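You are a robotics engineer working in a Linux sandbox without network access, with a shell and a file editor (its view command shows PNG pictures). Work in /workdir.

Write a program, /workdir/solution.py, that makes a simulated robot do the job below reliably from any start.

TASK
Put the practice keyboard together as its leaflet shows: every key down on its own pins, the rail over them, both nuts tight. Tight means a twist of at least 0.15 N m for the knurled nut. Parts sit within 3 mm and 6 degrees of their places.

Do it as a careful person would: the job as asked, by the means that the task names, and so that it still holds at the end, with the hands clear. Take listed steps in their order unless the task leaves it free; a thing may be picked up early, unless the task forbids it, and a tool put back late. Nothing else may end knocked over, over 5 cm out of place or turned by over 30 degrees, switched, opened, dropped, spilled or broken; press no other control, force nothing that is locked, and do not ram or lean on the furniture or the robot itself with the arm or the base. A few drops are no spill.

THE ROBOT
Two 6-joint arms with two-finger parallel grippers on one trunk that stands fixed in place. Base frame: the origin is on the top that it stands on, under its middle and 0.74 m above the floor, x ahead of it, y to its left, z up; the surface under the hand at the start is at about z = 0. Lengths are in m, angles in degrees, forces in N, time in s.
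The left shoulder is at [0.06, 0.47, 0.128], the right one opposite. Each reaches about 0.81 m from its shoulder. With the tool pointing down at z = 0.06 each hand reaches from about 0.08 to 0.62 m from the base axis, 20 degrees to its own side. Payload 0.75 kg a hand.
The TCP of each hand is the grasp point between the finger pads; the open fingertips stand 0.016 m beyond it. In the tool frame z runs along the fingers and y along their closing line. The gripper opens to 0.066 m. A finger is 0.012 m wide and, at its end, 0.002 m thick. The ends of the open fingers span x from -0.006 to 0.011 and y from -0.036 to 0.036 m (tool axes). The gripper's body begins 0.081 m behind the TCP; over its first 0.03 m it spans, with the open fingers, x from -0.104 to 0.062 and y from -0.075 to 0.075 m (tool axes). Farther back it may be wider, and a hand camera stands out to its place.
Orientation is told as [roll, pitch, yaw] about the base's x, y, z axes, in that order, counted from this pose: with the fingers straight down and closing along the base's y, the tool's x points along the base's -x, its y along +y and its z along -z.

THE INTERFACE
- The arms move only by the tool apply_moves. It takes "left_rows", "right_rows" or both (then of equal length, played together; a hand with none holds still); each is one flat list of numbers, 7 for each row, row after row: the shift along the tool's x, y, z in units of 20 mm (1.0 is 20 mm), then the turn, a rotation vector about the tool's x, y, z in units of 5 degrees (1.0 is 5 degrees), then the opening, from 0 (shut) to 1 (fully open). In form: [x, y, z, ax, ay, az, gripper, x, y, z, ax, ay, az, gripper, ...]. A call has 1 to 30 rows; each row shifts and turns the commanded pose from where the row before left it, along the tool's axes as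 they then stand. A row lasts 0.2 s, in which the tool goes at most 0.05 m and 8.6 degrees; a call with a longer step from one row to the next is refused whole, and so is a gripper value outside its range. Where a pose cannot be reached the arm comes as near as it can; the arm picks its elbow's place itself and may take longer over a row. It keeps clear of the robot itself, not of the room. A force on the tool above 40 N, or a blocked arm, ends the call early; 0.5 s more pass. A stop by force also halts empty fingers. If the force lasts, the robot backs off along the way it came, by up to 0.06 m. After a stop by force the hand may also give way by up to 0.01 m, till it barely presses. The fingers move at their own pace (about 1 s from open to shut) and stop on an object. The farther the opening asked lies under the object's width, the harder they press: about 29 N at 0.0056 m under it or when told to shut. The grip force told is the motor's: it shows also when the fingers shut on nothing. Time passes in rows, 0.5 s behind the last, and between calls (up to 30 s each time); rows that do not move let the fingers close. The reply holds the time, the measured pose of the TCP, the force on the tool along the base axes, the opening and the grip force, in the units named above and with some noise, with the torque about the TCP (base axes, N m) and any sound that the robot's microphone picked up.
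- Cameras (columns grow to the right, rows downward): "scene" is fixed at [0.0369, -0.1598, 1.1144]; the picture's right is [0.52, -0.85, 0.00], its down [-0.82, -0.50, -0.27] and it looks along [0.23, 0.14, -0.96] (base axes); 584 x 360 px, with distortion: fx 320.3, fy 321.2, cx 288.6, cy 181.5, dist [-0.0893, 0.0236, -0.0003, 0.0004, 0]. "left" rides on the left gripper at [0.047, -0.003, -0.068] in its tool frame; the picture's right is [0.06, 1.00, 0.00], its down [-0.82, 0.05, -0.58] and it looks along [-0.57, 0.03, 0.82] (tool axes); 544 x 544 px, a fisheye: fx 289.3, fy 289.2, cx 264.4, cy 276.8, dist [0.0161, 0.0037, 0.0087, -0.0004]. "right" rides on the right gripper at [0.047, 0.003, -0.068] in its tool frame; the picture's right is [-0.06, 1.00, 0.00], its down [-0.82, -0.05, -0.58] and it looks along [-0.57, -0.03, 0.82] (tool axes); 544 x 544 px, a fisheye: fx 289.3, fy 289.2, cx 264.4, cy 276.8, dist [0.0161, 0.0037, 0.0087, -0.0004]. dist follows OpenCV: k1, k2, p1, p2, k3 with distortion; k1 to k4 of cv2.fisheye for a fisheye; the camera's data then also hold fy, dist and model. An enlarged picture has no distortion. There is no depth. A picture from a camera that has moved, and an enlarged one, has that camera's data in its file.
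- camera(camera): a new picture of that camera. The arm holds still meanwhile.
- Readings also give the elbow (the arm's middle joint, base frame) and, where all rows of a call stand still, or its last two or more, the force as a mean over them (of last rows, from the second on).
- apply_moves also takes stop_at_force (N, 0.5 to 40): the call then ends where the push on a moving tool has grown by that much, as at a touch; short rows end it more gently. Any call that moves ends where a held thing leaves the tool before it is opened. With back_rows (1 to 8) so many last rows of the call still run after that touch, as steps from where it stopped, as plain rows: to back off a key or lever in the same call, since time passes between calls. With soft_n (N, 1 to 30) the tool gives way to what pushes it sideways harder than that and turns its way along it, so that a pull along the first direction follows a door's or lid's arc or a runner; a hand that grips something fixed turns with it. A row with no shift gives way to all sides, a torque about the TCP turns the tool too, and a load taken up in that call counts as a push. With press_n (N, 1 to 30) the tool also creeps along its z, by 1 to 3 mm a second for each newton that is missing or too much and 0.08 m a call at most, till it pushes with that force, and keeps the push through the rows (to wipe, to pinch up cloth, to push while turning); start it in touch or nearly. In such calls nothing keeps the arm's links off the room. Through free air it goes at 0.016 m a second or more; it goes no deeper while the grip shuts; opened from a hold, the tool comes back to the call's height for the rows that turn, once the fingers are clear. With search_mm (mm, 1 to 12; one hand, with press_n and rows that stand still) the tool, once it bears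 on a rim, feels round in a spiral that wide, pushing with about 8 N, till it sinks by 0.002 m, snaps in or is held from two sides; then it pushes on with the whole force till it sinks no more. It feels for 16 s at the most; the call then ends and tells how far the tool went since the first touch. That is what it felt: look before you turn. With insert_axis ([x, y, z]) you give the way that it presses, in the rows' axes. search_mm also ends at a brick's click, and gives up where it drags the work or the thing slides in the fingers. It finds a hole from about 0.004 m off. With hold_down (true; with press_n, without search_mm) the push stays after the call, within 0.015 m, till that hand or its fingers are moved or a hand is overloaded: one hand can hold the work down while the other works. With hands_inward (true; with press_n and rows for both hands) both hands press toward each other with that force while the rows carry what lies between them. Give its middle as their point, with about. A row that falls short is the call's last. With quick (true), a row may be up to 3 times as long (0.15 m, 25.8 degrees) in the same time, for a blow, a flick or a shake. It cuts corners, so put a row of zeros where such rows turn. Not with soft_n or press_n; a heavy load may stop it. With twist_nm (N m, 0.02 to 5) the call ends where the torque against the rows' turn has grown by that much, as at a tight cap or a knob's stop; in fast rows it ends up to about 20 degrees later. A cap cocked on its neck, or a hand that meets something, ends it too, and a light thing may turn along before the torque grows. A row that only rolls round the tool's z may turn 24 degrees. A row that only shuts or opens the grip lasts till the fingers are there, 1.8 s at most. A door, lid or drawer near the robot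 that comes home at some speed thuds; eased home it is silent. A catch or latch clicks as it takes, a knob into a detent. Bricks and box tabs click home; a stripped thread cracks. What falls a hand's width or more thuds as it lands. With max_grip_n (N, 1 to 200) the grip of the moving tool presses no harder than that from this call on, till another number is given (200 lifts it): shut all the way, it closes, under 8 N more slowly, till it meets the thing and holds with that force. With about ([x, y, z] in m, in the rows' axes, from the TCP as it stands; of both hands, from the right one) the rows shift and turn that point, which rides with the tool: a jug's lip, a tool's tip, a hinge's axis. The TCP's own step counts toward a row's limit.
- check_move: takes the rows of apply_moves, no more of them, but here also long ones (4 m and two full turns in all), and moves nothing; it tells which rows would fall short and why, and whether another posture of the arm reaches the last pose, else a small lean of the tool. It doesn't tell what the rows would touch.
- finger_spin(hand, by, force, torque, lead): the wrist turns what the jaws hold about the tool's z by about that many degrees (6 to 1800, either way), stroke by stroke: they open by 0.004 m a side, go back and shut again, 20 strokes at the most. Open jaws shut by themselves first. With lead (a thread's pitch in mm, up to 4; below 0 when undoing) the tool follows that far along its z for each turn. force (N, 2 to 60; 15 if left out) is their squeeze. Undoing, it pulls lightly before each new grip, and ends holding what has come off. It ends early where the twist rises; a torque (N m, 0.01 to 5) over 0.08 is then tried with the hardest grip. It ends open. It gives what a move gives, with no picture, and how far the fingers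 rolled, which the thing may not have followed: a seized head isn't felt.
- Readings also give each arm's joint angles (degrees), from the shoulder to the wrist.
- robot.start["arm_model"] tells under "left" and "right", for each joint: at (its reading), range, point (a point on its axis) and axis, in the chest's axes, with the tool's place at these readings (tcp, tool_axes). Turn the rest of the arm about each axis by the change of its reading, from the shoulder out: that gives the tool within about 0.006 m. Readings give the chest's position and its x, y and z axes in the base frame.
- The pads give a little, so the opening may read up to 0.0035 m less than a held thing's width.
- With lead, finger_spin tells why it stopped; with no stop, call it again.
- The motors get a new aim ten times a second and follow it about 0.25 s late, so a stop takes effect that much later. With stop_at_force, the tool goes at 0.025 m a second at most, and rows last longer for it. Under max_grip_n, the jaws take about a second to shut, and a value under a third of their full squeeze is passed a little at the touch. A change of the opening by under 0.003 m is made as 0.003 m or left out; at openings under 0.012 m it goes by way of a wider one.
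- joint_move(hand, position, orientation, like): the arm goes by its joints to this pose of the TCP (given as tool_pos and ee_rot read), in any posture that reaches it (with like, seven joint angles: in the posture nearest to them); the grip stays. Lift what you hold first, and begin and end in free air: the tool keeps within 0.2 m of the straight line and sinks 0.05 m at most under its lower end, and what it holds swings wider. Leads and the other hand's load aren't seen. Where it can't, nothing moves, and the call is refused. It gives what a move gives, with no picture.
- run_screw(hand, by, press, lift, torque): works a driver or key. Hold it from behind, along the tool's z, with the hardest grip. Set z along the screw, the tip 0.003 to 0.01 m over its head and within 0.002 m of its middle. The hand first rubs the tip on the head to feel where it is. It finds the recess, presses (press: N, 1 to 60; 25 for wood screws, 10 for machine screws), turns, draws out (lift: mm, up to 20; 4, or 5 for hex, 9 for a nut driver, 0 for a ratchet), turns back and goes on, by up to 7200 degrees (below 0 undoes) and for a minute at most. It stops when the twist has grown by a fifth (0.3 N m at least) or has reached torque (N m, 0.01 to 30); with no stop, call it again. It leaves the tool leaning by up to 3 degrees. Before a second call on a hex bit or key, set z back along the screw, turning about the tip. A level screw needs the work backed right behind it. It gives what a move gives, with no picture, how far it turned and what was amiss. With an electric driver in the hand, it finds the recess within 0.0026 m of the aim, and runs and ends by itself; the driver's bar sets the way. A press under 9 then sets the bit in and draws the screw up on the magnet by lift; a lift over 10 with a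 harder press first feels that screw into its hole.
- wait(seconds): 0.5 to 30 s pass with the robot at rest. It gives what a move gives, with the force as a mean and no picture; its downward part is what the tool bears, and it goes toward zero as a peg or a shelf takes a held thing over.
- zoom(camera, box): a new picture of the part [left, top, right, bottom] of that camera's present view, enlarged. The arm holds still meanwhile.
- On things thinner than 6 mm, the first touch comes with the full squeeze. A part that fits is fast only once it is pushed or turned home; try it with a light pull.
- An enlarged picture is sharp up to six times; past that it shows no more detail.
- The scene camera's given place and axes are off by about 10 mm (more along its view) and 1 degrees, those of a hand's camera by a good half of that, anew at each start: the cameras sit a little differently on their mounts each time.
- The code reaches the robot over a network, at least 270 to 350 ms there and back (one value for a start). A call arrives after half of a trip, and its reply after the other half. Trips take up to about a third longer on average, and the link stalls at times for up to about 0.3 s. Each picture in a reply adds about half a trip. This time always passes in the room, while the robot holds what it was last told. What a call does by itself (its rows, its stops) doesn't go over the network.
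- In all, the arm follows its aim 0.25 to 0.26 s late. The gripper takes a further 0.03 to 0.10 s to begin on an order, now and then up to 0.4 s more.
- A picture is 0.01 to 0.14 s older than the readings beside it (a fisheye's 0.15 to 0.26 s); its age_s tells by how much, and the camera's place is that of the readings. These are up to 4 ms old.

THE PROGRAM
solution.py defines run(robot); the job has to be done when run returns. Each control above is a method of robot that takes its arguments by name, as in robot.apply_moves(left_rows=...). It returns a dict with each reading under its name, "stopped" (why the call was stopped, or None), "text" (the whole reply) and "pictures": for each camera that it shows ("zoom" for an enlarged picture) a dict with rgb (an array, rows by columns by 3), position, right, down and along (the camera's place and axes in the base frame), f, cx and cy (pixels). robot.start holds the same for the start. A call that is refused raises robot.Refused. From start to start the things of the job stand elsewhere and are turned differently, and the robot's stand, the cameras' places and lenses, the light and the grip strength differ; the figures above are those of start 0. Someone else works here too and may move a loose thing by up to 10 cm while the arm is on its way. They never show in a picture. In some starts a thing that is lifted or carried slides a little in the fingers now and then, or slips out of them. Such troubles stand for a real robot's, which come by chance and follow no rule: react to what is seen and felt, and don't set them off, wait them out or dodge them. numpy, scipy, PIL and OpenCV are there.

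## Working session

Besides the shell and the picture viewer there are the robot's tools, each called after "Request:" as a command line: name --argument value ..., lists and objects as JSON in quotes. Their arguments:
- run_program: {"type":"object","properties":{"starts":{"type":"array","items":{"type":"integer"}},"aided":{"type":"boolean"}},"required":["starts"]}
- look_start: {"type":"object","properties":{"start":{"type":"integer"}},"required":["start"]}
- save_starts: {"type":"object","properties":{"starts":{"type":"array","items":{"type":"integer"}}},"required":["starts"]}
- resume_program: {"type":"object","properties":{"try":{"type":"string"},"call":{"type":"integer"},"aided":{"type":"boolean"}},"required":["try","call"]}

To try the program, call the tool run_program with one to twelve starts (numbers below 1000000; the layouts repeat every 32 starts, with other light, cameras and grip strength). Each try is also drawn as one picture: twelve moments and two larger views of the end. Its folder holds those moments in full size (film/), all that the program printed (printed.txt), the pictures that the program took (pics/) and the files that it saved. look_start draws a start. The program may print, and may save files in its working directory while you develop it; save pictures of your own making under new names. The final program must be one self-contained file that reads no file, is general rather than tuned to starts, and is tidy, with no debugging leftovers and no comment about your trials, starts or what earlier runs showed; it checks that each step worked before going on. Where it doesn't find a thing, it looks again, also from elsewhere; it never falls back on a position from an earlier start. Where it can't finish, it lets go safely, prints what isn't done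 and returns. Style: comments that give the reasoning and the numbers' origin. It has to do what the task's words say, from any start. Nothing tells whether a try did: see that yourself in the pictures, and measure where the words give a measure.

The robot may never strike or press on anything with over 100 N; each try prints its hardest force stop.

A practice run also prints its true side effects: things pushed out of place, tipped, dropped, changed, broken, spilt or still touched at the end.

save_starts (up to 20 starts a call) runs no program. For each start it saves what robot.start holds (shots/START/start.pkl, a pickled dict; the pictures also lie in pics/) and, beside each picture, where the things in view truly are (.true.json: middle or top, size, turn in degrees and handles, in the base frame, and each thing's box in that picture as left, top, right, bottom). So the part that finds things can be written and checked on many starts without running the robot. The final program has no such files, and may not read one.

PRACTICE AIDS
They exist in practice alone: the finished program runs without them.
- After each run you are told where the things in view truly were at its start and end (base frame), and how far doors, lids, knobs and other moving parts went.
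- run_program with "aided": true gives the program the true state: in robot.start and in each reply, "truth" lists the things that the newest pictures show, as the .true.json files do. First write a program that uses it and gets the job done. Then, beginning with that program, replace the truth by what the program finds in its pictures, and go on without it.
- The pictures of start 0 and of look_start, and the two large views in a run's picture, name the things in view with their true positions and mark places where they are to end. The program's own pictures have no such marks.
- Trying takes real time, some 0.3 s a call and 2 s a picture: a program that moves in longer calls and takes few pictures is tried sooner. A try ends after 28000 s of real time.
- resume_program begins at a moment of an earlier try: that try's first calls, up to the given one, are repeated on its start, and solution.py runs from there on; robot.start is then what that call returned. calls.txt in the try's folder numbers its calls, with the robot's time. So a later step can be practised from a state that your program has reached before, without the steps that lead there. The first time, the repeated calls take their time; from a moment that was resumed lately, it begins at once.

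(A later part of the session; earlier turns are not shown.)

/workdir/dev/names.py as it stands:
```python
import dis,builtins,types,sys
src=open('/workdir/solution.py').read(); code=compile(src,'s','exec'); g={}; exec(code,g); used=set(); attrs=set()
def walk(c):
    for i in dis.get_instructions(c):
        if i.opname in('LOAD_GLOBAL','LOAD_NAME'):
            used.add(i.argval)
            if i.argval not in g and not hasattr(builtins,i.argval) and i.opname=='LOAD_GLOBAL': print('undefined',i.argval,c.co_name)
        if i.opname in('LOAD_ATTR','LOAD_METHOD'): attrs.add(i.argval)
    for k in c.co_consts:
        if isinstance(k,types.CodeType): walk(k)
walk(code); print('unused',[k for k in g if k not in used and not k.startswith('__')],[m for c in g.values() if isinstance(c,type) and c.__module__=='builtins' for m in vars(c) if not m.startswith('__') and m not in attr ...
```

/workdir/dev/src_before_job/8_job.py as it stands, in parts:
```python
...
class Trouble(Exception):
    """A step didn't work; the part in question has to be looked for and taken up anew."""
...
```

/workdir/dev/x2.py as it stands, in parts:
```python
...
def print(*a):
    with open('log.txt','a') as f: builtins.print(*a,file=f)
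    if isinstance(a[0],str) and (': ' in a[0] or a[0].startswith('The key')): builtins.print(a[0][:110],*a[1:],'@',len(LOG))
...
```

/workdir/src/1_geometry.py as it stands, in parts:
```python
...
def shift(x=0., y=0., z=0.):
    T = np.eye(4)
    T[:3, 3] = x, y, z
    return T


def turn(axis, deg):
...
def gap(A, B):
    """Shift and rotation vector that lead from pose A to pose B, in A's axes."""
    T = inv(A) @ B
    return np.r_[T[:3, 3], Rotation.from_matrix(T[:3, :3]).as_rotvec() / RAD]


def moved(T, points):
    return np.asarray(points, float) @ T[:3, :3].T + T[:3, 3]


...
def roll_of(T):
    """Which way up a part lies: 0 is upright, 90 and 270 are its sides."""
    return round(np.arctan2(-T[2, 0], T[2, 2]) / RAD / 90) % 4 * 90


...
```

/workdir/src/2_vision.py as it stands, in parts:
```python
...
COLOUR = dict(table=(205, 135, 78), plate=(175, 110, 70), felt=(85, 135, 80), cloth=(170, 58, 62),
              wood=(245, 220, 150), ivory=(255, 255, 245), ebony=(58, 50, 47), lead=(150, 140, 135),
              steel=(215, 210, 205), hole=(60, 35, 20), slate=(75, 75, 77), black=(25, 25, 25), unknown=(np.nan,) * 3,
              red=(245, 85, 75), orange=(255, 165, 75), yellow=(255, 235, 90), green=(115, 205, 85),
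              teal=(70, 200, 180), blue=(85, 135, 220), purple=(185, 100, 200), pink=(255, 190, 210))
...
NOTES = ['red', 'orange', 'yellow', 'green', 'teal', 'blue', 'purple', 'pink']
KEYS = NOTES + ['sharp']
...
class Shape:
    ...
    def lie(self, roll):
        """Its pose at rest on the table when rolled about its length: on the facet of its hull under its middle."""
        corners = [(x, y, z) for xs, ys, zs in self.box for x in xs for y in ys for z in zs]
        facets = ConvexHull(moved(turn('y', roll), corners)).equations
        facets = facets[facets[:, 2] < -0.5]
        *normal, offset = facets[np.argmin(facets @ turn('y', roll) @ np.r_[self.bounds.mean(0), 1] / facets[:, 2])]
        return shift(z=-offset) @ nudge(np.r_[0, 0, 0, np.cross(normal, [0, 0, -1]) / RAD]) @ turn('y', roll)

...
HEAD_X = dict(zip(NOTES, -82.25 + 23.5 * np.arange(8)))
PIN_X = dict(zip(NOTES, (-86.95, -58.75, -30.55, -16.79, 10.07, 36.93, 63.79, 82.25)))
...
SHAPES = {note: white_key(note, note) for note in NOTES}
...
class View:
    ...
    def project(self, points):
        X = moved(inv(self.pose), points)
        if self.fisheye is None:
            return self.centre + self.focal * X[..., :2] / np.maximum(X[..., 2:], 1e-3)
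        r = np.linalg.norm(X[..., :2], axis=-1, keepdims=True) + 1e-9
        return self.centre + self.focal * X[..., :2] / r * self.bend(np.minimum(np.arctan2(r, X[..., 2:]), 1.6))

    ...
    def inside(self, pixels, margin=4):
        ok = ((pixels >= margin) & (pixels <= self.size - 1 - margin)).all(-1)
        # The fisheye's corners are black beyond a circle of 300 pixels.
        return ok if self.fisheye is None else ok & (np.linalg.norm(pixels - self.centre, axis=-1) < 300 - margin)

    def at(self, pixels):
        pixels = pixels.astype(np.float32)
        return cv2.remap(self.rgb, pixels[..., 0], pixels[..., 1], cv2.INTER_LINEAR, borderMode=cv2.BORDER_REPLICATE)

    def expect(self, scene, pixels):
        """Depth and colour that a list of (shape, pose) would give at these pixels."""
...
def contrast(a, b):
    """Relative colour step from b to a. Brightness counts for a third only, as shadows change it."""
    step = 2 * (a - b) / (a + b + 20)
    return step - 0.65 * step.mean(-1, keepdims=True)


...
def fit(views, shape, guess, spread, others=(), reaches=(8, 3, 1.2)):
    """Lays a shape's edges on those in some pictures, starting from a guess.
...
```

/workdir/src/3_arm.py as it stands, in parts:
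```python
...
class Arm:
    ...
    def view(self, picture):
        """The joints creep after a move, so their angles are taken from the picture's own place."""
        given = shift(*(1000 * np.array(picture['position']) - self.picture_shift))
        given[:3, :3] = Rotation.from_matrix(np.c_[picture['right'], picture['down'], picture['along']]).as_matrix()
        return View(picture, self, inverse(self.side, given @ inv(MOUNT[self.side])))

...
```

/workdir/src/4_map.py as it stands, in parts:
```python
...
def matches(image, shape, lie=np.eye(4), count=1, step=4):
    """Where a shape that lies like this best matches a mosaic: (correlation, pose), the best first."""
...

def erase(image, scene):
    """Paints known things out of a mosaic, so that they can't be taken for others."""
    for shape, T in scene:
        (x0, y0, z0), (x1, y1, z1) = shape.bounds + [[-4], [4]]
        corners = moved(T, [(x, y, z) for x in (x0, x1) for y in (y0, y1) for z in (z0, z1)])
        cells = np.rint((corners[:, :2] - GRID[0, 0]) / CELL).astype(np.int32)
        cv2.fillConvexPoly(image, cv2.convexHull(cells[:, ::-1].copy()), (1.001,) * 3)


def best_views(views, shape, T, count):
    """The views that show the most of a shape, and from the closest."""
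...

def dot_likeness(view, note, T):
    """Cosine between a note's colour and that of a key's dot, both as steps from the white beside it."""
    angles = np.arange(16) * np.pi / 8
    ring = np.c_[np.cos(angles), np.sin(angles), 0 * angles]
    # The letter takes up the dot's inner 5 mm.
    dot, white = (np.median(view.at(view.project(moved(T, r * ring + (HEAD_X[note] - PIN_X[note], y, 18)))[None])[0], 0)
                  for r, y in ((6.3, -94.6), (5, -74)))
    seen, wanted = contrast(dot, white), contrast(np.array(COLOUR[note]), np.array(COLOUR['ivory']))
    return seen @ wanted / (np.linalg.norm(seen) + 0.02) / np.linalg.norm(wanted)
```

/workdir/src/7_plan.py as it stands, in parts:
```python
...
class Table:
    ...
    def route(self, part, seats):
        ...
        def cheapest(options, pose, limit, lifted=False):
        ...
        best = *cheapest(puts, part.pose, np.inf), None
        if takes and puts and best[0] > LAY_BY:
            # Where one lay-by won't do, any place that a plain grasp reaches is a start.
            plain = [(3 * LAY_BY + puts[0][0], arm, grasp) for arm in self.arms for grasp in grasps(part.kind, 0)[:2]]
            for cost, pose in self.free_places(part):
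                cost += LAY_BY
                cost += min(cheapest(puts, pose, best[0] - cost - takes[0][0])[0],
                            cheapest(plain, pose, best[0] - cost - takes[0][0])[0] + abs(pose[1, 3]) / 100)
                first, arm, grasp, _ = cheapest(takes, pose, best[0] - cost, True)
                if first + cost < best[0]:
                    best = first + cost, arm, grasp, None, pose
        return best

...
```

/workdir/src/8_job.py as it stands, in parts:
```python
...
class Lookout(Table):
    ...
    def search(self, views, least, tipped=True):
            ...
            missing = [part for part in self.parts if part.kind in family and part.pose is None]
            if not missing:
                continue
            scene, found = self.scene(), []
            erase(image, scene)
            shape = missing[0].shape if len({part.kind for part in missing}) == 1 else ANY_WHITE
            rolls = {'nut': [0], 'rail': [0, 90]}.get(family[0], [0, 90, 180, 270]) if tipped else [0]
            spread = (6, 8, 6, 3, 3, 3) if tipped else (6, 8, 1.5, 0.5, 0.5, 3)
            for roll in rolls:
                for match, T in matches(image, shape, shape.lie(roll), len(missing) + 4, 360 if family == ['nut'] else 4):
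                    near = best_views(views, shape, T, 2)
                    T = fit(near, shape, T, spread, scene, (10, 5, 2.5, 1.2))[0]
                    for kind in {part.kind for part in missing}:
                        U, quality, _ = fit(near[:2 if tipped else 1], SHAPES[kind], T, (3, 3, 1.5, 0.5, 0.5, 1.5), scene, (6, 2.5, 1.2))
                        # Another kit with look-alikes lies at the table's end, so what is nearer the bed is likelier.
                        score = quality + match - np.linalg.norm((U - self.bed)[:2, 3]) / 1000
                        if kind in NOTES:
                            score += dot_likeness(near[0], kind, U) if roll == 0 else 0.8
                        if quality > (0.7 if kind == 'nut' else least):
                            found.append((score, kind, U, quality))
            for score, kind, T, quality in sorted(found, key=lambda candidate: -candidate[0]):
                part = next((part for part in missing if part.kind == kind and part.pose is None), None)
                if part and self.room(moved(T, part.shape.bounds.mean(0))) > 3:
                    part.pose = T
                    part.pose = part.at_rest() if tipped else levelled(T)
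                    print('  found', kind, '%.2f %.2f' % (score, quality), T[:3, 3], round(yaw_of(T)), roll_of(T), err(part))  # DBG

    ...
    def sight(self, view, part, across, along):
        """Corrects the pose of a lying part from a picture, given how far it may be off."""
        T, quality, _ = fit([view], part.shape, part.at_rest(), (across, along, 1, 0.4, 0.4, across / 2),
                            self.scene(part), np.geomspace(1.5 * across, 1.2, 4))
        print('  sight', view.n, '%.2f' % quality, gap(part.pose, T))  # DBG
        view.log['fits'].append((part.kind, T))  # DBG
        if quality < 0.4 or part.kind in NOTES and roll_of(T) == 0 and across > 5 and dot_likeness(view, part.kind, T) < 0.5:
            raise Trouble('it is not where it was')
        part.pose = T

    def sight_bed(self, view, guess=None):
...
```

```bash
cd /workdir; sed -n 300,600p src/8_job.py; cat dev/mock.py
```

```text
        entry = (PIN_TOP if key else STUD_TOP) - seat[2, 3]
        # A sharp's front pin is kept out of the way, by tipping its front up, until the balance pin is in.
        aim = seat @ turn('x', 2) if part.kind == 'sharp' else seat @ turn('z', 0.25) if key else seat
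        # The F and the high C are let slide down the last stretch, as the fingers don't fit beside them.
        lowest = {'green': 9, 'pink': 9, 'rail': 0, 'nut': 4}.get(part.kind, 1)

        def above(height, x=0., y=0.):
            return bed @ shift(x, y, height) @ aim @ inv(self.pose)

        def place():
            return (inv(bed) @ arm.tool @ self.pose)[:3, 3] - aim[:3, 3]

        bed = table.bed
        # From a little in front, the part hides less of the bed.
        overview = bed @ shift(0, -25, 0) @ inv(bed) @ raised(above(0))
        self.carry((overview if reachable(arm, overview) else raised(above(0))) @ self.pose)
        bed = table.sight_bed(self.look())
        for attempt in range(4):
            if not reachable(arm, above(0)):
                raise Trouble('its place is out of reach with this grasp')
            arm.go(above(entry + 7), 15, arm.line(arm.q, raised(above(0))) * (attempt == 0))
            bed = table.sight_bed(self.look(), bed)
            arm.settle(above(entry + 6))
            print('  settled', place(), tr(arm, part))  # DBG
            if key:
                arm.go(above(max(lowest, entry - 12)), 4, free=False)
            else:
                self.rub(above, place, entry, 17 if part.kind == 'rail' else 4)
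            bed = table.sight_bed(self.look(), bed)
            off = gap(bed @ aim, part.pose)
            print('  off', off, arm.reply[arm.side + '_force'], tr(arm, part))  # DBG
            if off[2] < entry - {'rail': 15, 'nut': 4}.get(part.kind, 7) and abs(off[3]) < (8 if part.kind == 'nut' else 2.5):
                break
            print('  RETRY')  # DBG
            arm.lift(entry + 10 - place()[2], 5)
        else:
            raise Trouble('it does not go on')
        arm.go(above(lowest, *(0, 0) if key else place()[:2]), 4, free=False)
        if part.kind == 'nut':
            # A first turn makes the thread take before the fingers let go.
            stud = moved(bed, seat[:3, 3])
            turns = table.stroke(arm, stud, inv(shift(*stud)) @ above(lowest))
            now = np.argmin([abs(gap(shift(*stud) @ T, arm.tool)[5]) for T in turns] or [0])
            arm.follow([arm.q] + [arm.joints_for(shift(*stud) @ T) for T in turns[now + 1:]], free=False)
        self.release(3 if key else 6)

    def rub(self, above, place, entry, deep):
        """Presses the part lightly on the studs and moves it in widening circles until it has sunk so deep."""
        centre, level, circles = np.zeros(2), entry, 0
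        self.arm.go(above(entry - 6), 3, free=False)
        while circles < 7 and place()[2] > entry - deep:
            if place()[2] < level - 2.5:
                centre, level, circles = place()[:2], place()[2], 0
                self.arm.go(above(max(level - 7, 0), *centre), 3, free=False)
            else:
                # Holes are 0.8 mm wider than the studs all round, so that much between circles can't miss them.
                angles = 2 * np.pi * (circles + np.arange(1, 13) / 12)
                points = centre + (1.2 + 0.8 * angles / (2 * np.pi))[:, None] * np.c_[np.cos(angles), np.sin(angles)]
                height = max(min(place()[2], entry) - 4, 0)
                self.arm.follow([self.arm.joints_for(above(height, *point)) for point in points], free=False)
                circles += 1
            print('   rub', circles, place(), self.arm.reply[self.arm.side + '_force'])  # DBG


# ---------------------------------------------------------------- the job

# The leaflet's order, each step with the poses in the bed's frame that will do.
STEPS = ([(note, [shift(PIN_X[note], PIN_Y, KEY_SEAT)]) for note in NOTES]
         + [('sharp', [shift(x, PIN_Y, KEY_SEAT)]) for x in SHARP_X]
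         + [('rail', [flat(0, STUD_Y, yaw, POST_TOP) for yaw in (90, -90)])]
         + [('nut', [flat(x, STUD_Y, yaw, POST_TOP + 12) for yaw in range(0, 360, 30)]) for x in (-STUD_X, STUD_X)])
TIGHT = 0.23        # N m as read: the 0.15 asked for, 0.05 for the wrist's friction, and a reserve


class Job(Lookout):

    def __init__(self, robot):
        super().__init__([Arm(robot, side) for side in SIGN], [kind for kind, _ in STEPS])
        self.hold = None        # the move under way
        self.troubles = 0

    def install(self, kind, seats):
        """Gets a part of this kind to one of the seats, and a nut tight."""
        limit = self.troubles + 7
        for _ in range(16):
            try:
                if self.hold:
                    self.recover()
                if self.advance(kind, seats):
                    return
            except (Trouble, self.arms[0].robot.Refused) as trouble:
                print(f'{kind}: {trouble}')
                self.troubles += 1
                if self.troubles == limit:
                    break
        raise Trouble('too many tries')

    def advance(self, kind, seats):
        """Makes the next move toward a step. True if the step is done."""
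        def candidates():
            return [part for part in self.loose() if part.kind == kind]

        if not candidates():
            self.search(self.survey(LANES[(self.troubles + 1) % 2]), 0.3)
        if not candidates():
            raise Trouble('it is not to be found')
        for part in candidates():
            seat = min(seats, key=lambda seat: abs(gap(self.bed @ seat, part.pose)[5]))
            if self.sits(part, self.bed @ seat):
                if kind == 'nut':
                    self.tighten(part, seat)
                part.seat, part.pose = seat, self.bed @ seat
                return True
        routes = ranked((*self.route(part, seats), part) for part in candidates() if roll_of(part.pose) == 0)
        if not routes:
            self.set_free(candidates()[0])
            return False
        _, arm, grasp, seat, lay_by, part = routes[0]
        print(part.kind, arm.side, gs(grasp), 'goal' if lay_by is None else (lay_by[:2, 3], round(yaw_of(lay_by))), 't', arm.reply['t'])  # DBG
        self.hold = Hold(self, arm, part, grasp)
        self.hold.pick()
        if seat is None:
            self.hold.lay_down(lay_by)
        else:
            if kind == 'nut':
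                # A nut fits any way round, so the hand comes as it should stand for its first turn.
                stud = moved(self.bed, seat[:3, 3])
                for T in self.stroke(arm, stud, grasp.pose)[:1]:
                    seat = inv(self.bed) @ shift(*stud) @ T @ inv(grasp.pose)
            self.hold.fit_on(seat)
            self.check(arm, part, seat)
        self.hold = None
        return False

    def sits(self, part, pose):
        """Within the task's 3 mm; a nut that has just been started stands up to 8 higher."""
        off = gap(pose, part.pose)
        if part.kind == 'nut':
            return np.hypot(*off[:2]) < 3 and abs(off[2] - 3) < 7
        return abs(off[:3]).max() < 3 and abs(off[3:]).max() < 2.5

    def check(self, arm, part, seat):
        """Sees where a part that was let go has come to rest on the bed."""
        view = arm.look()
        part.pose = self.bed @ seat @ shift(z=5 * (part.kind == 'nut'))
        bed = self.sight_bed(view)
        guess = bed @ inv(self.bed) @ part.pose
        T, quality, _ = fit([view], part.shape, guess, (1.5, 1, 2, 2, 1, 1), self.scene(part), (4, 2, 1.2))
        view.log['fits'].append((part.kind, T))  # DBG
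        print('  SEATED', view.n, '%.2f' % quality, gap(bed @ seat, T), tr(arm, part))  # DBG
        part.pose = self.bed @ inv(bed) @ T
        if quality < 0.35 or not self.sits(part, self.bed @ seat):
            raise Trouble('it does not seem to sit right')

    def set_free(self, part):
        """Sets a tipped part upright, or makes room round one that no grasp gets to."""
        takes = self.takes(part)
        if not takes:
            near = sorted((other for other in self.loose() if other is not part),
                          key=lambda other: other.shape.distance(moved(inv(other.pose) @ part.pose, part.shape.points)).min())
            part, takes = next(((other, takes) for other in near[:2] if (takes := self.takes(other))), (part, []))
        if not takes:
            part.pose = None
            raise Trouble('no hand gets to it')
        meetings = ((arm, grasp, self.meeting(arm, part, grasp)) for _, arm, grasp in takes if grasp.lie)
        arm, grasp, meeting = next((found for found in meetings if found[2]), (*takes[0][1:], None))
        print('FREE', part.kind, arm.side, grasp.lie, grasp.y, grasp.lean, meeting is not None)  # DBG
        self.hold = Hold(self, arm, part, grasp)
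        self.hold.pick()
        if meeting:
            self.hold.hand_over(*meeting)
        self.hold.lay_down()
        self.hold = None

    def let_go(self):
        """Lays down what the hand still has, and takes the hand out of the way."""
        arm, part = self.hold.arm, self.hold.part
        arm.play([arm.command])
        if self.hold.pose is not None and arm.width > 5:
            self.park(self.other(arm))
            self.hold.lay_down()
        else:
            if self.hold.pose is not None:
                part.pose, self.hold.pose = arm.tool @ self.hold.pose, None
            arm.grip(min(WIDE, max(arm.opening, arm.width + 8)))
            arm.lift(max(10, CARRY - arm.tool[2, 3]))

    def recover(self):
        part = self.hold.part
        self.let_go()
        place = self.hold.arm.tool[:3, 3] if part.pose is None else moved(part.pose, part.shape.bounds.mean(0))
        self.hold = None
        self.review(place, self.troubles)

    def tighten(self, part, seat):
        """Screws a nut down, stroke by stroke, until it stands a twist of more than is asked for."""
        def over(T, height=0):
            return shift(*moved(self.bed, seat[:3, 3] + (0, 0, height))) @ T

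        # The fingertips stay 6 mm above the rail, where they have the nut both at its highest and at its lowest.
        leaning = [(pitch, tool_pose((0, 0, 6), 0, pitch) @ shift(z=-TIP)) for pitch in (0, -10, 10, -20, 20, -30, 30)]
        _, arm, turns = max(((len(turns) / (10 + abs(pitch)), arm, turns) for arm in self.arms for pitch, pose in leaning
                             if len(turns := self.stroke(arm, over(np.eye(4))[:3, 3], pose)) > 3),
                            key=lambda way: way[0], default=(0, None, None))
        if arm is None:
            raise Trouble('no hand can turn it')
        print('tighten', arm.side, len(turns), turns[0][2, 2], 't', arm.reply['t'])  # DBG
        self.hold = Hold(self, arm, part, None)
        self.park(self.other(arm))
        arm.opening = opening = 23.5 + 2 * GAP
        self.travel(arm, over(turns[0], 25))
        resists, misses = False, 0
        # The thread has six turns; twice that, and some more grips for the tightening, must do.
        for _ in range(4400 // (7 * len(turns)) + 8):
            self.sight_bed(arm.look())
            arm.go(over(turns[0]), 8)
            arm.settle(over(turns[0]), 1.5)
            arm.grip(0)
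            print('   grip %.1f' % arm.width, gap(over(turns[0]), arm.tool)[:3], tr(arm, part))  # DBG
            twist = 0
            try:
                if arm.width < 20:
                    misses += 1
                elif resists:
                    twist = self.twist(arm)
                    resists = twist > 0.12
                else:
                    arm.follow([arm.joints_for(over(T)) for T in turns], free=False, twist_nm=0.12)
            except Trouble:
                resists = True
            print('   stroke', arm.reply['t'], 'q6 %.0f' % arm.q[5], arm.reply['stopped'], arm.reply[arm.side + '_ft_torque'], gap(over(np.eye(4)), shift(*moved(arm.tool, [0, 0, TIP])))[:3], tr(arm, part))  # DBG
            arm.grip(opening)
            if twist > TIGHT:
                self.hold = None
                return arm.lift(50)
            if misses == 3:
                break
            height = 25 if resists else 2
            arm.lift(height)
            now = np.argmin([np.linalg.norm(gap(over(T), arm.tool)[3:]) for T in turns])
            arm.follow([arm.joints_for(over(T, height)) for T in turns[now::-3] + turns[:1]])
        raise Trouble('it does not come tight')

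    def twist(self, arm):
        """Rolls the wrist on in small steps. Returns the twist that the nut stood at two of them, in N m."""
        readings, start = [0.], arm.tool[:3, 3]
        for _ in range(12):
            arm.play([arm.command + [0, 0, 0, 0, 0, 2]])
            readings.append(-np.dot(arm.reply[arm.side + '_ft_torque'], arm.tool[:3, 2]))
            # Past 0.3 N m the pads begin to roll off the nut.
            if sorted(readings)[-2] > 0.3 or np.linalg.norm(arm.tool[:3, 3] - start) > 3:
                break
        print('   twist', np.array(readings))  # DBG
        return sorted(readings)[-2]


def run(robot):
    job, done = Job(robot), 0
    try:
        job.prepare()
        for kind, seats in STEPS:
            job.install(kind, seats)
            done += 1
        print('The keyboard is together and both nuts are tight.')
    except (Trouble, robot.Refused) as trouble:
        print(f'Stopped: {trouble}. Not done:', ', '.join(kind for kind, _ in STEPS[done:]))
    for _ in range(3):
        try:
            if job.hold:
                job.let_go()
                job.hold = None
            for arm in job.arms:
                job.park(arm)
            return
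        except (Trouble, robot.Refused) as trouble:
            print(f'While taking the hands away: {trouble}')
# kinematic stand-in for the robot, only to catch code errors: python3 dev/mock.py LAYOUT [carry:roll ...] [from=N]
import sys,os; sys.path.insert(0,'/workdir/dev')
from lib import *
from lay import layout
exec(compile(open('/workdir/solution.py').read(),'solution.py','exec'))
N=int(sys.argv[1]); DROP=dict(tuple(map(int,a.split(':'))) for a in sys.argv[2:] if ':' in a); FROM=max([int(a[5:]) for a in sys.argv if a.startswith('from=')]+[0])
os.makedirs(f'/tmp/mock{N}',exist_ok=True); os.chdir(f'/tmp/mock{N}'); open('log.txt','w')
class Mock:
    class Refused(Exception): pass
    def __init__(s):
        s.start=Fake(N).start; s.t=0; s.T={}; s.w={}; s.held={}; s.carries=0; s.turned={}; s.cache={}
        for side in SIGN:
            a=Arm(s,side); s.T[side]=forward(side,a.q); s.w[side]=66; s.cache[side]=a.picture_shift
        import lib
        L=[list(lib.true_pose(globals(),k)) for k in layout(N)]; s.things=[l for l in L if l[0]]
        s.bed=[T for k,T in s.things if k=='bed'][0]
        if sum(k=='nut' for k,_ in s.things)<2: s.things.append(['nut',flat(560,-450,0)])
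        for kind,seats in STEPS[:FROM]:
            th=[t for t in s.things if t[0]==kind and t[1][2,3]<5][0]; th[1]=s.bed@seats[0]
        s.card=(Shape([box('ivory',(0,400),(-210,210),(0,0.5))],step=500),flat(max(515,s.bed[0,3]+170),s.bed[1,3],0))
    def reply(s,stop=None,tq=None):
        r=dict(t=round(s.t,1),stopped=stop,text='')
        for side in SIGN:
            T=s.T[side]; r[side+'_tool_pos']=list(T[:3,3]/1000); r[side+'_ee_rot']=list(Rotation.from_matrix((T@turn('y',180))[:3,:3]).as_euler('xyz',degrees=True))
            r[side+'_opening']=s.w[side]/1000; r[side+'_force']=[0,0,0]; r[side+'_ft_torque']=[0,0,tq or 0]; r[side+'_joint angles']=[0]*7
        return r
    def joint_move(s,hand,position,orientation,like): return s.reply()
    def on_stud(s,th): return th[0]=='nut' and min(np.hypot(*(moved(s.bed,[x,STUD_Y,0])-th[1][:3,3])[:2]) for x in (-108,108))<4 and th[1][2,3]<72
    def apply_moves(s,twist_nm=None,**kw):
        (key,rows),=kw.items(); side=key[:-5]; rows=np.reshape(rows,(-1,7)); assert len(rows)<=30; s.t+=0.9; tq=0
        for r in rows:
            assert np.linalg.norm(r[:3])<=2.5 and (np.linalg.norm(r[3:6])*5<=8.6 or abs(r[:5]).max()<1e-6 and abs(r[5])*5<=24) and 0<=r[6]<=1,r
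            s.t+=0.2; s.T[side]=T=s.T[side]@nudge(np.r_[r[:3]*20,r[3:6]*5]); want=66*r[6]
            if side in s.held and want>s.w[side]:
                th,_=s.held.pop(side)
                if not any(h[0] is th for h in s.held.values()): s.land(th)
            if side in s.held:
                th,rel=s.held[side]
                if s.on_stud(th):
                    s.turned[id(th)]=s.turned.get(id(th),0)+r[5]*5
                    if s.turned[id(th)]>2160:
                        tq=0.33
                        if twist_nm: return s.reply('twist',tq)
                else: th[1]=T@rel
                if s.carries in DROP and T[2,3]>110:
                    roll=DROP.pop(s.carries); sh=SHAPES[th[0]]; s.held.pop(side); s.w[side]=0; rng=np.random.default_rng(0)
                    for i in range(2000):
                        U=flat(*th[1][:2,3]+rng.normal(0,10+i/10,2),yaw_of(th[1])+rng.normal(0,20))@sh.lie(roll)
                        if min((BED if k=='bed' else SHAPES[k]).distance(moved(inv(V)@U,sh.points[::5])).min() for k,V in s.things if V is not th[1])>10: break
                    th[1]=U; return s.reply('the held thing left the tool')
            elif want<1:
                s.w[side]=0
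                for th in s.things:
                    if th[0]!='bed':
                        line=moved(inv(th[1])@T,[(0,y,12) for y in np.arange(-20,20,0.2)]); inside=SHAPES[th[0]].distance(line)==0
                        if inside.any(): s.w[side]=min(inside.sum()*0.2-0.8,23.5); s.held[side]=th,inv(T)@th[1]; s.carries+=1
            else: s.w[side]=want
        return s.reply(None,tq)
    def land(s,th):
        for kind,seats in STEPS:
            for seat in seats:
                if kind==th[0] and abs(gap(s.bed@seat,th[1])[[0,1,5]]).max()<3 and th[1][2,3]>15: th[1]=s.bed@seat@shift(z=5*(kind=='nut')); return
        p=Part(th[0]); p.pose=th[1]; th[1]=p.at_rest()
    def camera(s,camera):
        s.t+=1; C=s.T[camera]@MOUNT[camera]; p=dict(s.start['pictures'][camera]); p.update(position=list((C[:3,3]+s.cache[camera])/1000),right=C[:3,0],down=C[:3,1],along=C[:3,2])
        a=Arm(s,camera); a.width=s.w[camera]; v=a.view(p); px=np.stack(np.meshgrid(np.arange(544.),np.arange(544.)),-1).reshape(-1,2)
        c=v.expect([(BED if k=='bed' else SHAPES[k],T) for k,T in s.things]+[s.card,(TABLE,np.eye(4))],px)[1]
        p['rgb']=cv2.GaussianBlur(np.nan_to_num(c,nan=50).reshape(544,544,3).clip(0,255),(0,0),0.7).astype(np.uint8); return dict(t=s.t,pictures={camera:p})
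m=Mock()
if FROM:
    def prepare(self):
        self.bed=m.bed; self.feet=np.array([(m.card[1][0,3],y) for y in np.arange(-210,210,6)+m.bed[1,3]])
        for k,T in m.things:
            if k!='bed': [p for p in self.parts if p.kind==k and p.pose is None][0].pose=T
    Job.prepare=prepare
run(m); builtins.print('t',m.t)
```

```bash
cd /workdir; python3 - <<'E'
import re
p='src/4_map.py'; s=open(p).read()
old=s[s.index('def dot_likeness'):]
new='''def dot_likeness(view, note, T):
    """Cosine between a note's colour and that of a key's dot, both as steps from the white beside it.

    A dot that doesn't show tells nothing, and gets a middling value.
    """
    angles = np.arange(16) * np.pi / 8
    ring = np.c_[np.cos(angles), np.sin(angles), 0 * angles]
    # The letter takes up the dot's inner 5 mm.
    rings = [view.project(moved(T, r * ring + (HEAD_X[note] - PIN_X[note], y, 18))) for r, y in ((6.3, -94.6), (5, -74))]
    if roll_of(T) or not all((view.inside(pixels) & np.isinf(view.expect([], pixels)[0])).all() for pixels in rings):
        return 0.7
    dot, white = (np.median(view.at(pixels[None])[0], 0) for pixels in rings)
    seen, wanted = contrast(dot, white), contrast(np.array(COLOUR[note]), np.array(COLOUR['ivory']))
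    return seen @ wanted / (np.linalg.norm(seen) + 0.02) / np.linalg.norm(wanted)

'''
open(p,'w').write(s.replace(old,new))
p='src/8_job.py'; s=open(p).read()
s=s.replace("score += dot_likeness(near[0], kind, U) if roll == 0 else 0.8","score += dot_likeness(near[0], kind, U)")
s=s.replace("if quality < 0.4 or part.kind in NOTES and roll_of(T) == 0 and across > 5 and dot_likeness(view, part.kind, T) < 0.5:","if quality < 0.4 or part.kind in NOTES and across > 5 and dot_likeness(view, part.kind, T) < 0.5:")
s=s.replace("print('  sight', view.n, '%.2f' % quality, gap(part.pose, T))  # DBG","print('  sight', view.n, '%.2f' % quality, gap(part.pose, T), '%.2f' % dot_likeness(view, part.kind, T) if part.kind in NOTES else '')  # DBG")
open(p,'w').write(s)
p='src/7_plan.py'; s=open(p).read()
s=s.replace("""                first, arm, grasp, _ = cheapest(takes, pose, best[0] - cost, True)
                if first + cost < best[0]:
                    best = first + cost, arm, grasp, None, pose
""","""                if cost < best[0]:
                    first, arm, grasp, _ = cheapest(takes, pose, best[0] - cost, True)
                    if arm:
                        best = first + cost, arm, grasp, None, pose
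""")
open(p,'w').write(s)
E
cat dev/x2.py | dev/mk.sh 1 2 3 4 5 6 7 8; python3 dev/names.py; (timeout 560 python3 dev/mock.py 0 > /tmp/m0.txt 2>&1 &) ; timeout 560 python3 dev/mock.py 6 from=12 > /tmp/m6.txt 2>&1; sleep 5; cat /tmp/m6.txt; tail -40 /tmp/mock6/log.txt; cat /tmp/m0.txt; head -40 /tmp/mock0/log.txt
```

```text
unused [] []
nut: it does not go on @ 44
nut: it is not where it was @ 49
nut: it is not to be found @ 68
nut: it is not to be found @ 80
nut: it is not to be found @ 96
nut: it is not to be found @ 108
nut: it is not to be found @ 124
Stopped: too many tries. Not done: nut @ 124
cpu 376
t 890.5000000000351
  bed 37 ['0.84'] [ 0.   -0.02 -0.01  0.01  0.02  0.  ]
  off [-0.01  0.41 10.34  0.31 -0.    0.1 ] [0, 0, 0] 
  RETRY
  held 38 0.33 7 [ -0.49  -0.3   -1.02  17.52 -10.41  -0.  ]
  bed 38 ['0.86'] [-0.01  0.04  0.04  0.01  0.04 -0.01]
  settled [ 0.02  0.01 20.  ] 
  held 39 0.99 1 [ 0.01  0.3   2.38  0.24 -0.13  0.  ]
  bed 39 ['0.88'] [ 0.01 -0.07 -0.02  0.01  0.04  0.02]
  off [-0.02  0.27 10.42  0.23 -0.14 -0.  ] [0, 0, 0] 
  RETRY
  held 40 0.99 1 [-1.08 -0.43 -9.18 -0.41  0.43 -0.  ]
  bed 40 ['0.84'] [-0.02  0.02  0.04 -0.    0.05 -0.01]
  settled [ 0.02  0.   20.  ] 
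  held 41 0.99 1 [ 0.04  0.29  2.35  0.28 -0.05  0.  ]
  bed 41 ['0.86'] [-0.   -0.01 -0.01 -0.01  0.04 -0.  ]
  off [-0.    0.3  10.37  0.27 -0.06 -0.19] [0, 0, 0] 
  RETRY
  held 42 0.98 1 [-0.56 -0.35 -9.55 -0.33  0.45 -0.  ]
  bed 42 ['0.85'] [ 0.04 -0.01 -0.01 -0.01  0.02  0.01]
  settled [ 0.01  0.   20.  ] 
  held 43 1.00 1 [ 0.06  0.31  2.32  0.27 -0.2   0.  ]
  bed 43 ['0.86'] [-0.04 -0.    0.   -0.02  0.03 -0.  ]
  off [ 0.02  0.33 10.35  0.27 -0.17 -0.01] [0, 0, 0] 
  RETRY
nut: it does not go on
  held 44 0.00 7 [0. 0. 0. 0. 0. 0.]
  review nut 0.00 [0. 0. 0. 0. 0. 0.]
  bed 45 ['0.79'] [ 0.14 -0.05  0.01  0.01 -0.07  0.02]
  found nut 1.58 1.00 [359.26 -10.51  -5.31] 0 0 err -1
nut left 0/-90/-20/0 (array([140.58,  -9.14]), -35) t 86.8
  sight 48 0.01 [ 0.73 -6.07  0.06  0.    0.   -0.  ] 
nut: it is not where it was
  review nut 0.00 [-0.78  0.55 -0.38 -0.09  0.02  0.  ]
  bed 49 ['0.77'] [-0.11  0.06  0.03 -0.03  0.02 -0.01]
nut: it is not to be found
nut: it is not to be found
nut: it is not to be found
nut: it is not to be found
nut: it is not to be found
Stopped: too many tries. Not done: nut
red: it is not where it was @ 31
red: it is not where it was @ 35
red: it is not where it was @ 39
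red: it is not where it was @ 43
red: it is not where it was @ 47
red: it is not where it was @ 51
red: it is not where it was @ 55
Stopped: too many tries. Not done: red, orange, yellow, green, teal, blue, purple, pink, sharp, sharp, sharp, sharp, sharp, rail, nut, nut @ 55
cpu 199
t 528.3999999999861
cal 18 [0.07 0.04 0.1  0.07 0.03 0.02] [304.83 -25.  ] -99.00236727936232
  found blue 2.68 1.00 [ 325.83 -194.75    0.17] -90 0 err -1
  found teal 2.61 0.91 [338.76 152.15  -0.37] -87 0 err -1
  found yellow 2.49 1.00 [312.93 321.17   0.16] -101 0 err -1
  found purple 2.43 0.98 [ 286.32 -391.45   -0.12] -84 0 err -1
  found green 2.36 0.97 [ 305.22 -449.08    0.06] -93 0 err -1
  found pink 2.35 0.98 [297.85 255.79   0.03] -82 0 err -1
  found orange 2.34 0.95 [325.9  384.95   0.1 ] -90 0 err -1
  found red 0.94 0.66 [ 294.96 -299.49   -0.77] 94 0 err -1
  found sharp 1.52 0.90 [ 333.8  -340.29   -0.07] -87 0 err -1
  found sharp 1.47 0.88 [ 247.94 -243.85   -0.09] -87 0 err -1
  found sharp 1.40 0.88 [297.87 200.7    0.14] -89 0 err -1
  found sharp 1.32 0.88 [ 373.83 -500.54   -0.77] 100 0 err -1
  found sharp 1.13 0.85 [380.73 465.37  -0.07] -106 0 err -1
  found rail 1.55 0.99 [475.03 264.87  -0.12] 0 0 err -1
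  found nut 1.53 1.00 [ 571.41 -351.04   -0.54] 0 0 err -1
  found nut 1.42 0.98 [ 560.12 -450.12   -0.18] 0 0 err -1
red right -18/90/0/0 (array([139.63,  57.01]), -15) t 135.8
  sight 30 0.63 [-0.27  0.91  0.02 -0.01 -0.   -0.03] 0.00
red: it is not where it was
  review red 0.66 [-0.3   0.99  0.48 -0.15  0.06 -0.08]
  review green 0.98 [ 0.18  0.06  0.37  0.04  0.06 -0.02]
  review blue 1.00 [ 0.11  0.04  0.38  0.06 -0.17  0.05]
  review purple 0.93 [-0.08  0.07  0.36 -0.    0.01  0.14]
  review sharp 0.94 [-0.43  0.15  0.33  0.07  0.16  0.02]
  review sharp 0.89 [ 0.19 -0.01  0.34 -0.1   0.06  0.02]
red right -18/90/0/0 (array([139.63,  57.01]), -15) t 242.5
  sight 34 0.62 [ 0.04 -0.38 -0.53  0.18 -0.06  0.04] 0.00
red: it is not where it was
  review red 0.63 [ 0.07 -0.09  0.06  0.12  0.19 -0.01]
  review green 0.99 [-0.08 -0.13  0.06 -0.06 -0.04 -0.03]
  review blue 0.98 [ 0.26 -0.01  0.17  0.02 -0.97 -0.03]
  review purple 0.92 [-0.86 -0.    0.31  0.12  2.18  0.04]
  review sharp 0.88 [ 0.11 -0.11  0.23 -0.14 -0.05  0.14]
  review sharp 0.90 [-0.24  0.04 -0.03  0.21  0.6   0.07]
red right -18/90/0/0 (array([139.63,  57.01]), -15) t 292.8
  sight 38 0.63 [-0.03  0.14 -0.44  0.01 -0.26  0.06] -0.00
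red: it is not where it was
  review red 0.65 [-0.05 -0.07 -0.16  0.12 -0.05  0.1 ]
  review green 0.90 [ 0.06  0.12 -0.   -0.02  0.08 -0.01]
```

```bash
cd /workdir; python3 - <<'E'
p='src/8_job.py'; s=open(p).read()
old=s[s.index("            for roll in rolls:\n"):s.index("            for score, kind, T, quality in sorted(found")]
new='''            guesses = [guess for roll in rolls
                       for guess in matches(image, shape, shape.lie(roll), len(missing) + 4, 360 if family == ['nut'] else 4)]
            if family[0] in KEYS:   # a key's two ends look much alike in a mosaic
                guesses += [(match, end_for_end(shape, T)) for match, T in guesses]
            for match, T in guesses:
                near = best_views(views, shape, T, 2)
                T, quality, _ = fit(near, shape, T, spread, scene, (10, 5, 2.5, 1.2))
                for kind in {part.kind for part in missing if quality > least / 2}:
                    U, quality, _ = fit(near[:2 if tipped else 1], SHAPES[kind], T, (3, 3, 1.5, 0.5, 0.5, 1.5), scene, (6, 2.5, 1.2))
                    # Another kit with look-alikes lies at the table's end, so what is nearer the bed is likelier.
                    score = quality + match - np.linalg.norm((U - self.bed)[:2, 3]) / 1000
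                    if kind in NOTES:
                        score += dot_likeness(near[0], kind, U)
                    if quality > (0.7 if kind == 'nut' else least):
                        found.append((score, kind, U, quality))
'''
s=s.replace(old,new)
s=s.replace("""            raise Trouble('it is not where it was')
        part.pose = T
""","""            part.pose = None
            raise Trouble('it is not where it was')
        part.pose = T
""")
open(p,'w').write(s)
p='src/4_map.py'; s=open(p).read()
s=s.replace('''def erase(image''','''def end_for_end(shape, T):
    middle = moved(T, shape.bounds.mean(0))
    return shift(*middle) @ turn('z', 180) @ shift(*-middle) @ T


def erase(image''')
open(p,'w').write(s)
E
sed -i 's/th\[1\]\[2,3\]<72/th[1][2,3]<67.5/' dev/mock.py
cat dev/x2.py | dev/mk.sh 1 2 3 4 5 6 7 8; python3 dev/names.py; (timeout 400 python3 dev/mock.py 0 > /tmp/m0.txt 2>&1 &) ; timeout 400 python3 dev/mock.py 6 from=13 > /tmp/m6.txt 2>&1; sleep 5; cat /tmp/m6.txt; tail -40 /tmp/mock6/log.txt; cat /tmp/m0.txt; head -40 /tmp/mock0/log.txt
```

```text
unused [] []
The keyboard is together and both nuts are tight. @ 40
cpu 142
t 545.5999999999883
  down 0.3 0.3 -0.1
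  width 23.5 23.5
  held 27 0.54 3 [-0.23  0.27 -0.22 -0.11  0.   -0.  ]
  held 28 0.98 1 [-0.08 -0.07  0.15  0.14 -0.02  0.  ]
  bed 28 ['0.86'] [0.01 0.06 0.02 0.04 0.02 0.  ]
  held 29 0.99 1 [ 0.    0.04 -0.03  0.06  0.04 -0.  ]
  bed 29 ['0.84'] [-0.04  0.01  0.02  0.04  0.04 -0.03]
  settled [ 0.17  0.09 20.99] 
  held 30 0.96 1 [ 0.01  0.02 -0.01  0.03 -0.   -0.  ]
  bed 30 ['0.85'] [-0.01  0.01 -0.01  0.04  0.04 -0.  ]
  off [-0.27  0.1   7.96  0.05  0.11  0.08] [0, 0, 0] 
  bed 31 ['0.88'] [ 0.1  -0.08 -0.1   0.   -0.06  0.03]
  SEATED 31 1.00 [-0.16  0.12  5.95 -0.24  0.11 -0.03] 
tighten right 45 -1.0 t 369.3
  bed 32 ['0.85'] [-0.03  0.05  0.03  0.01  0.01 -0.01]
   grip 23.5 [-0.09 -0.19  0.  ] 
   stroke 401.8 q6 154 None [0, 0, 0] [-0.14  0.18  6.  ] 
  bed 33 ['0.89'] [-0.04 -0.03  0.02  0.01  0.04  0.01]
   grip 23.5 [-0.07 -0.15  0.  ] 
   stroke 423.3 q6 154 None [0, 0, 0] [-0.12  0.15  6.  ] 
  bed 34 ['0.88'] [ 0.02 -0.    0.03  0.    0.03  0.01]
   grip 23.5 [-0.08 -0.17  0.  ] 
   stroke 444.8 q6 154 None [0, 0, 0] [-0.13  0.16  6.  ] 
  bed 35 ['0.88'] [-0.    0.    0.03  0.    0.03 -0.  ]
   grip 23.5 [-0.08 -0.17  0.  ] 
   stroke 466.3 q6 154 None [0, 0, 0] [-0.12  0.16  6.  ] 
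  bed 36 ['0.88'] [ 0.   -0.    0.03  0.    0.03  0.  ]
   grip 23.5 [-0.08 -0.17  0.  ] 
   stroke 487.8 q6 154 None [0, 0, 0] [-0.12  0.16  6.  ] 
  bed 37 ['0.88'] [ 0.    0.    0.03  0.    0.03 -0.  ]
   grip 23.5 [-0.08 -0.17  0.  ] 
   stroke 509.3 q6 154 None [0, 0, 0] [-0.12  0.16  6.  ] 
  bed 38 ['0.88'] [-0.   -0.    0.03  0.    0.03  0.  ]
   grip 23.5 [-0.08 -0.17  0.  ] 
   stroke 522.1 q6 -119 twist [0, 0, 0.33] [-0.12  0.16  6.  ] 
  bed 39 ['0.85'] [ 0.01  0.04  0.03  0.01  0.01 -0.02]
   grip 23.5 [-0.09 -0.19  0.  ] 
   twist [0.   0.33 0.33]
   stroke 533.2 q6 -150 None [0, 0, 0.33] [-0.14  0.18  6.  ] 
The keyboard is together and both nuts are tight.
cal 18 [0.07 0.04 0.1  0.07 0.03 0.02] [304.83 -25.  ] -99.00236727936232
  found blue 2.68 1.00 [ 325.83 -194.75    0.17] -90 0 err -1
  found teal 2.61 0.91 [338.76 152.15  -0.37] -87 0 err -1
  found yellow 2.49 1.00 [312.93 321.17   0.16] -101 0 err -1
  found purple 2.43 0.98 [ 286.32 -391.45   -0.12] -84 0 err -1
  found green 2.36 0.97 [ 305.22 -449.08    0.06] -93 0 err -1
  found pink 2.35 0.98 [297.85 255.79   0.03] -82 0 err -1
  found orange 2.34 0.95 [325.9  384.95   0.1 ] -90 0 err -1
  found red 1.82 0.59 [ 305.68 -298.35    0.3 ] -86 0 err -1
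  found sharp 1.52 0.90 [ 333.8  -340.29   -0.07] -87 0 err -1
  found sharp 1.47 0.88 [ 247.94 -243.85   -0.09] -87 0 err -1
  found sharp 1.40 0.88 [297.87 200.7    0.14] -89 0 err -1
  found sharp 1.32 0.88 [ 373.83 -500.54   -0.77] 100 0 err -1
  found sharp 1.13 0.85 [380.73 465.37  -0.07] -106 0 err -1
  found rail 1.55 0.99 [475.03 264.87  -0.12] 0 0 err -1
  found nut 1.53 1.00 [ 571.41 -351.04   -0.54] 0 0 err -1
  found nut 1.42 0.98 [ 560.12 -450.12   -0.18] 0 0 err -1
red right -18/90/0/0 (array([139.63,  57.01]), -15) t 135.8
  sight 30 0.54 [ 0.61 -0.12  0.2   0.05 -0.   -0.07] 0.65
  sight 31 0.63 [ 0.    0.05  0.02  0.01 -0.    0.  ] 0.70
  down -0.3 -0.4 -0.0
  width 12.6 13
  held 32 0.63 3 [ 0.41  0.04  0.1  -0.04  0.03 -0.07]
  held 33 0.62 3 [ 0.02 -0.04 -0.11 -0.16  0.   -0.02]
red left -18/90/0/0 goal t 203.7
```

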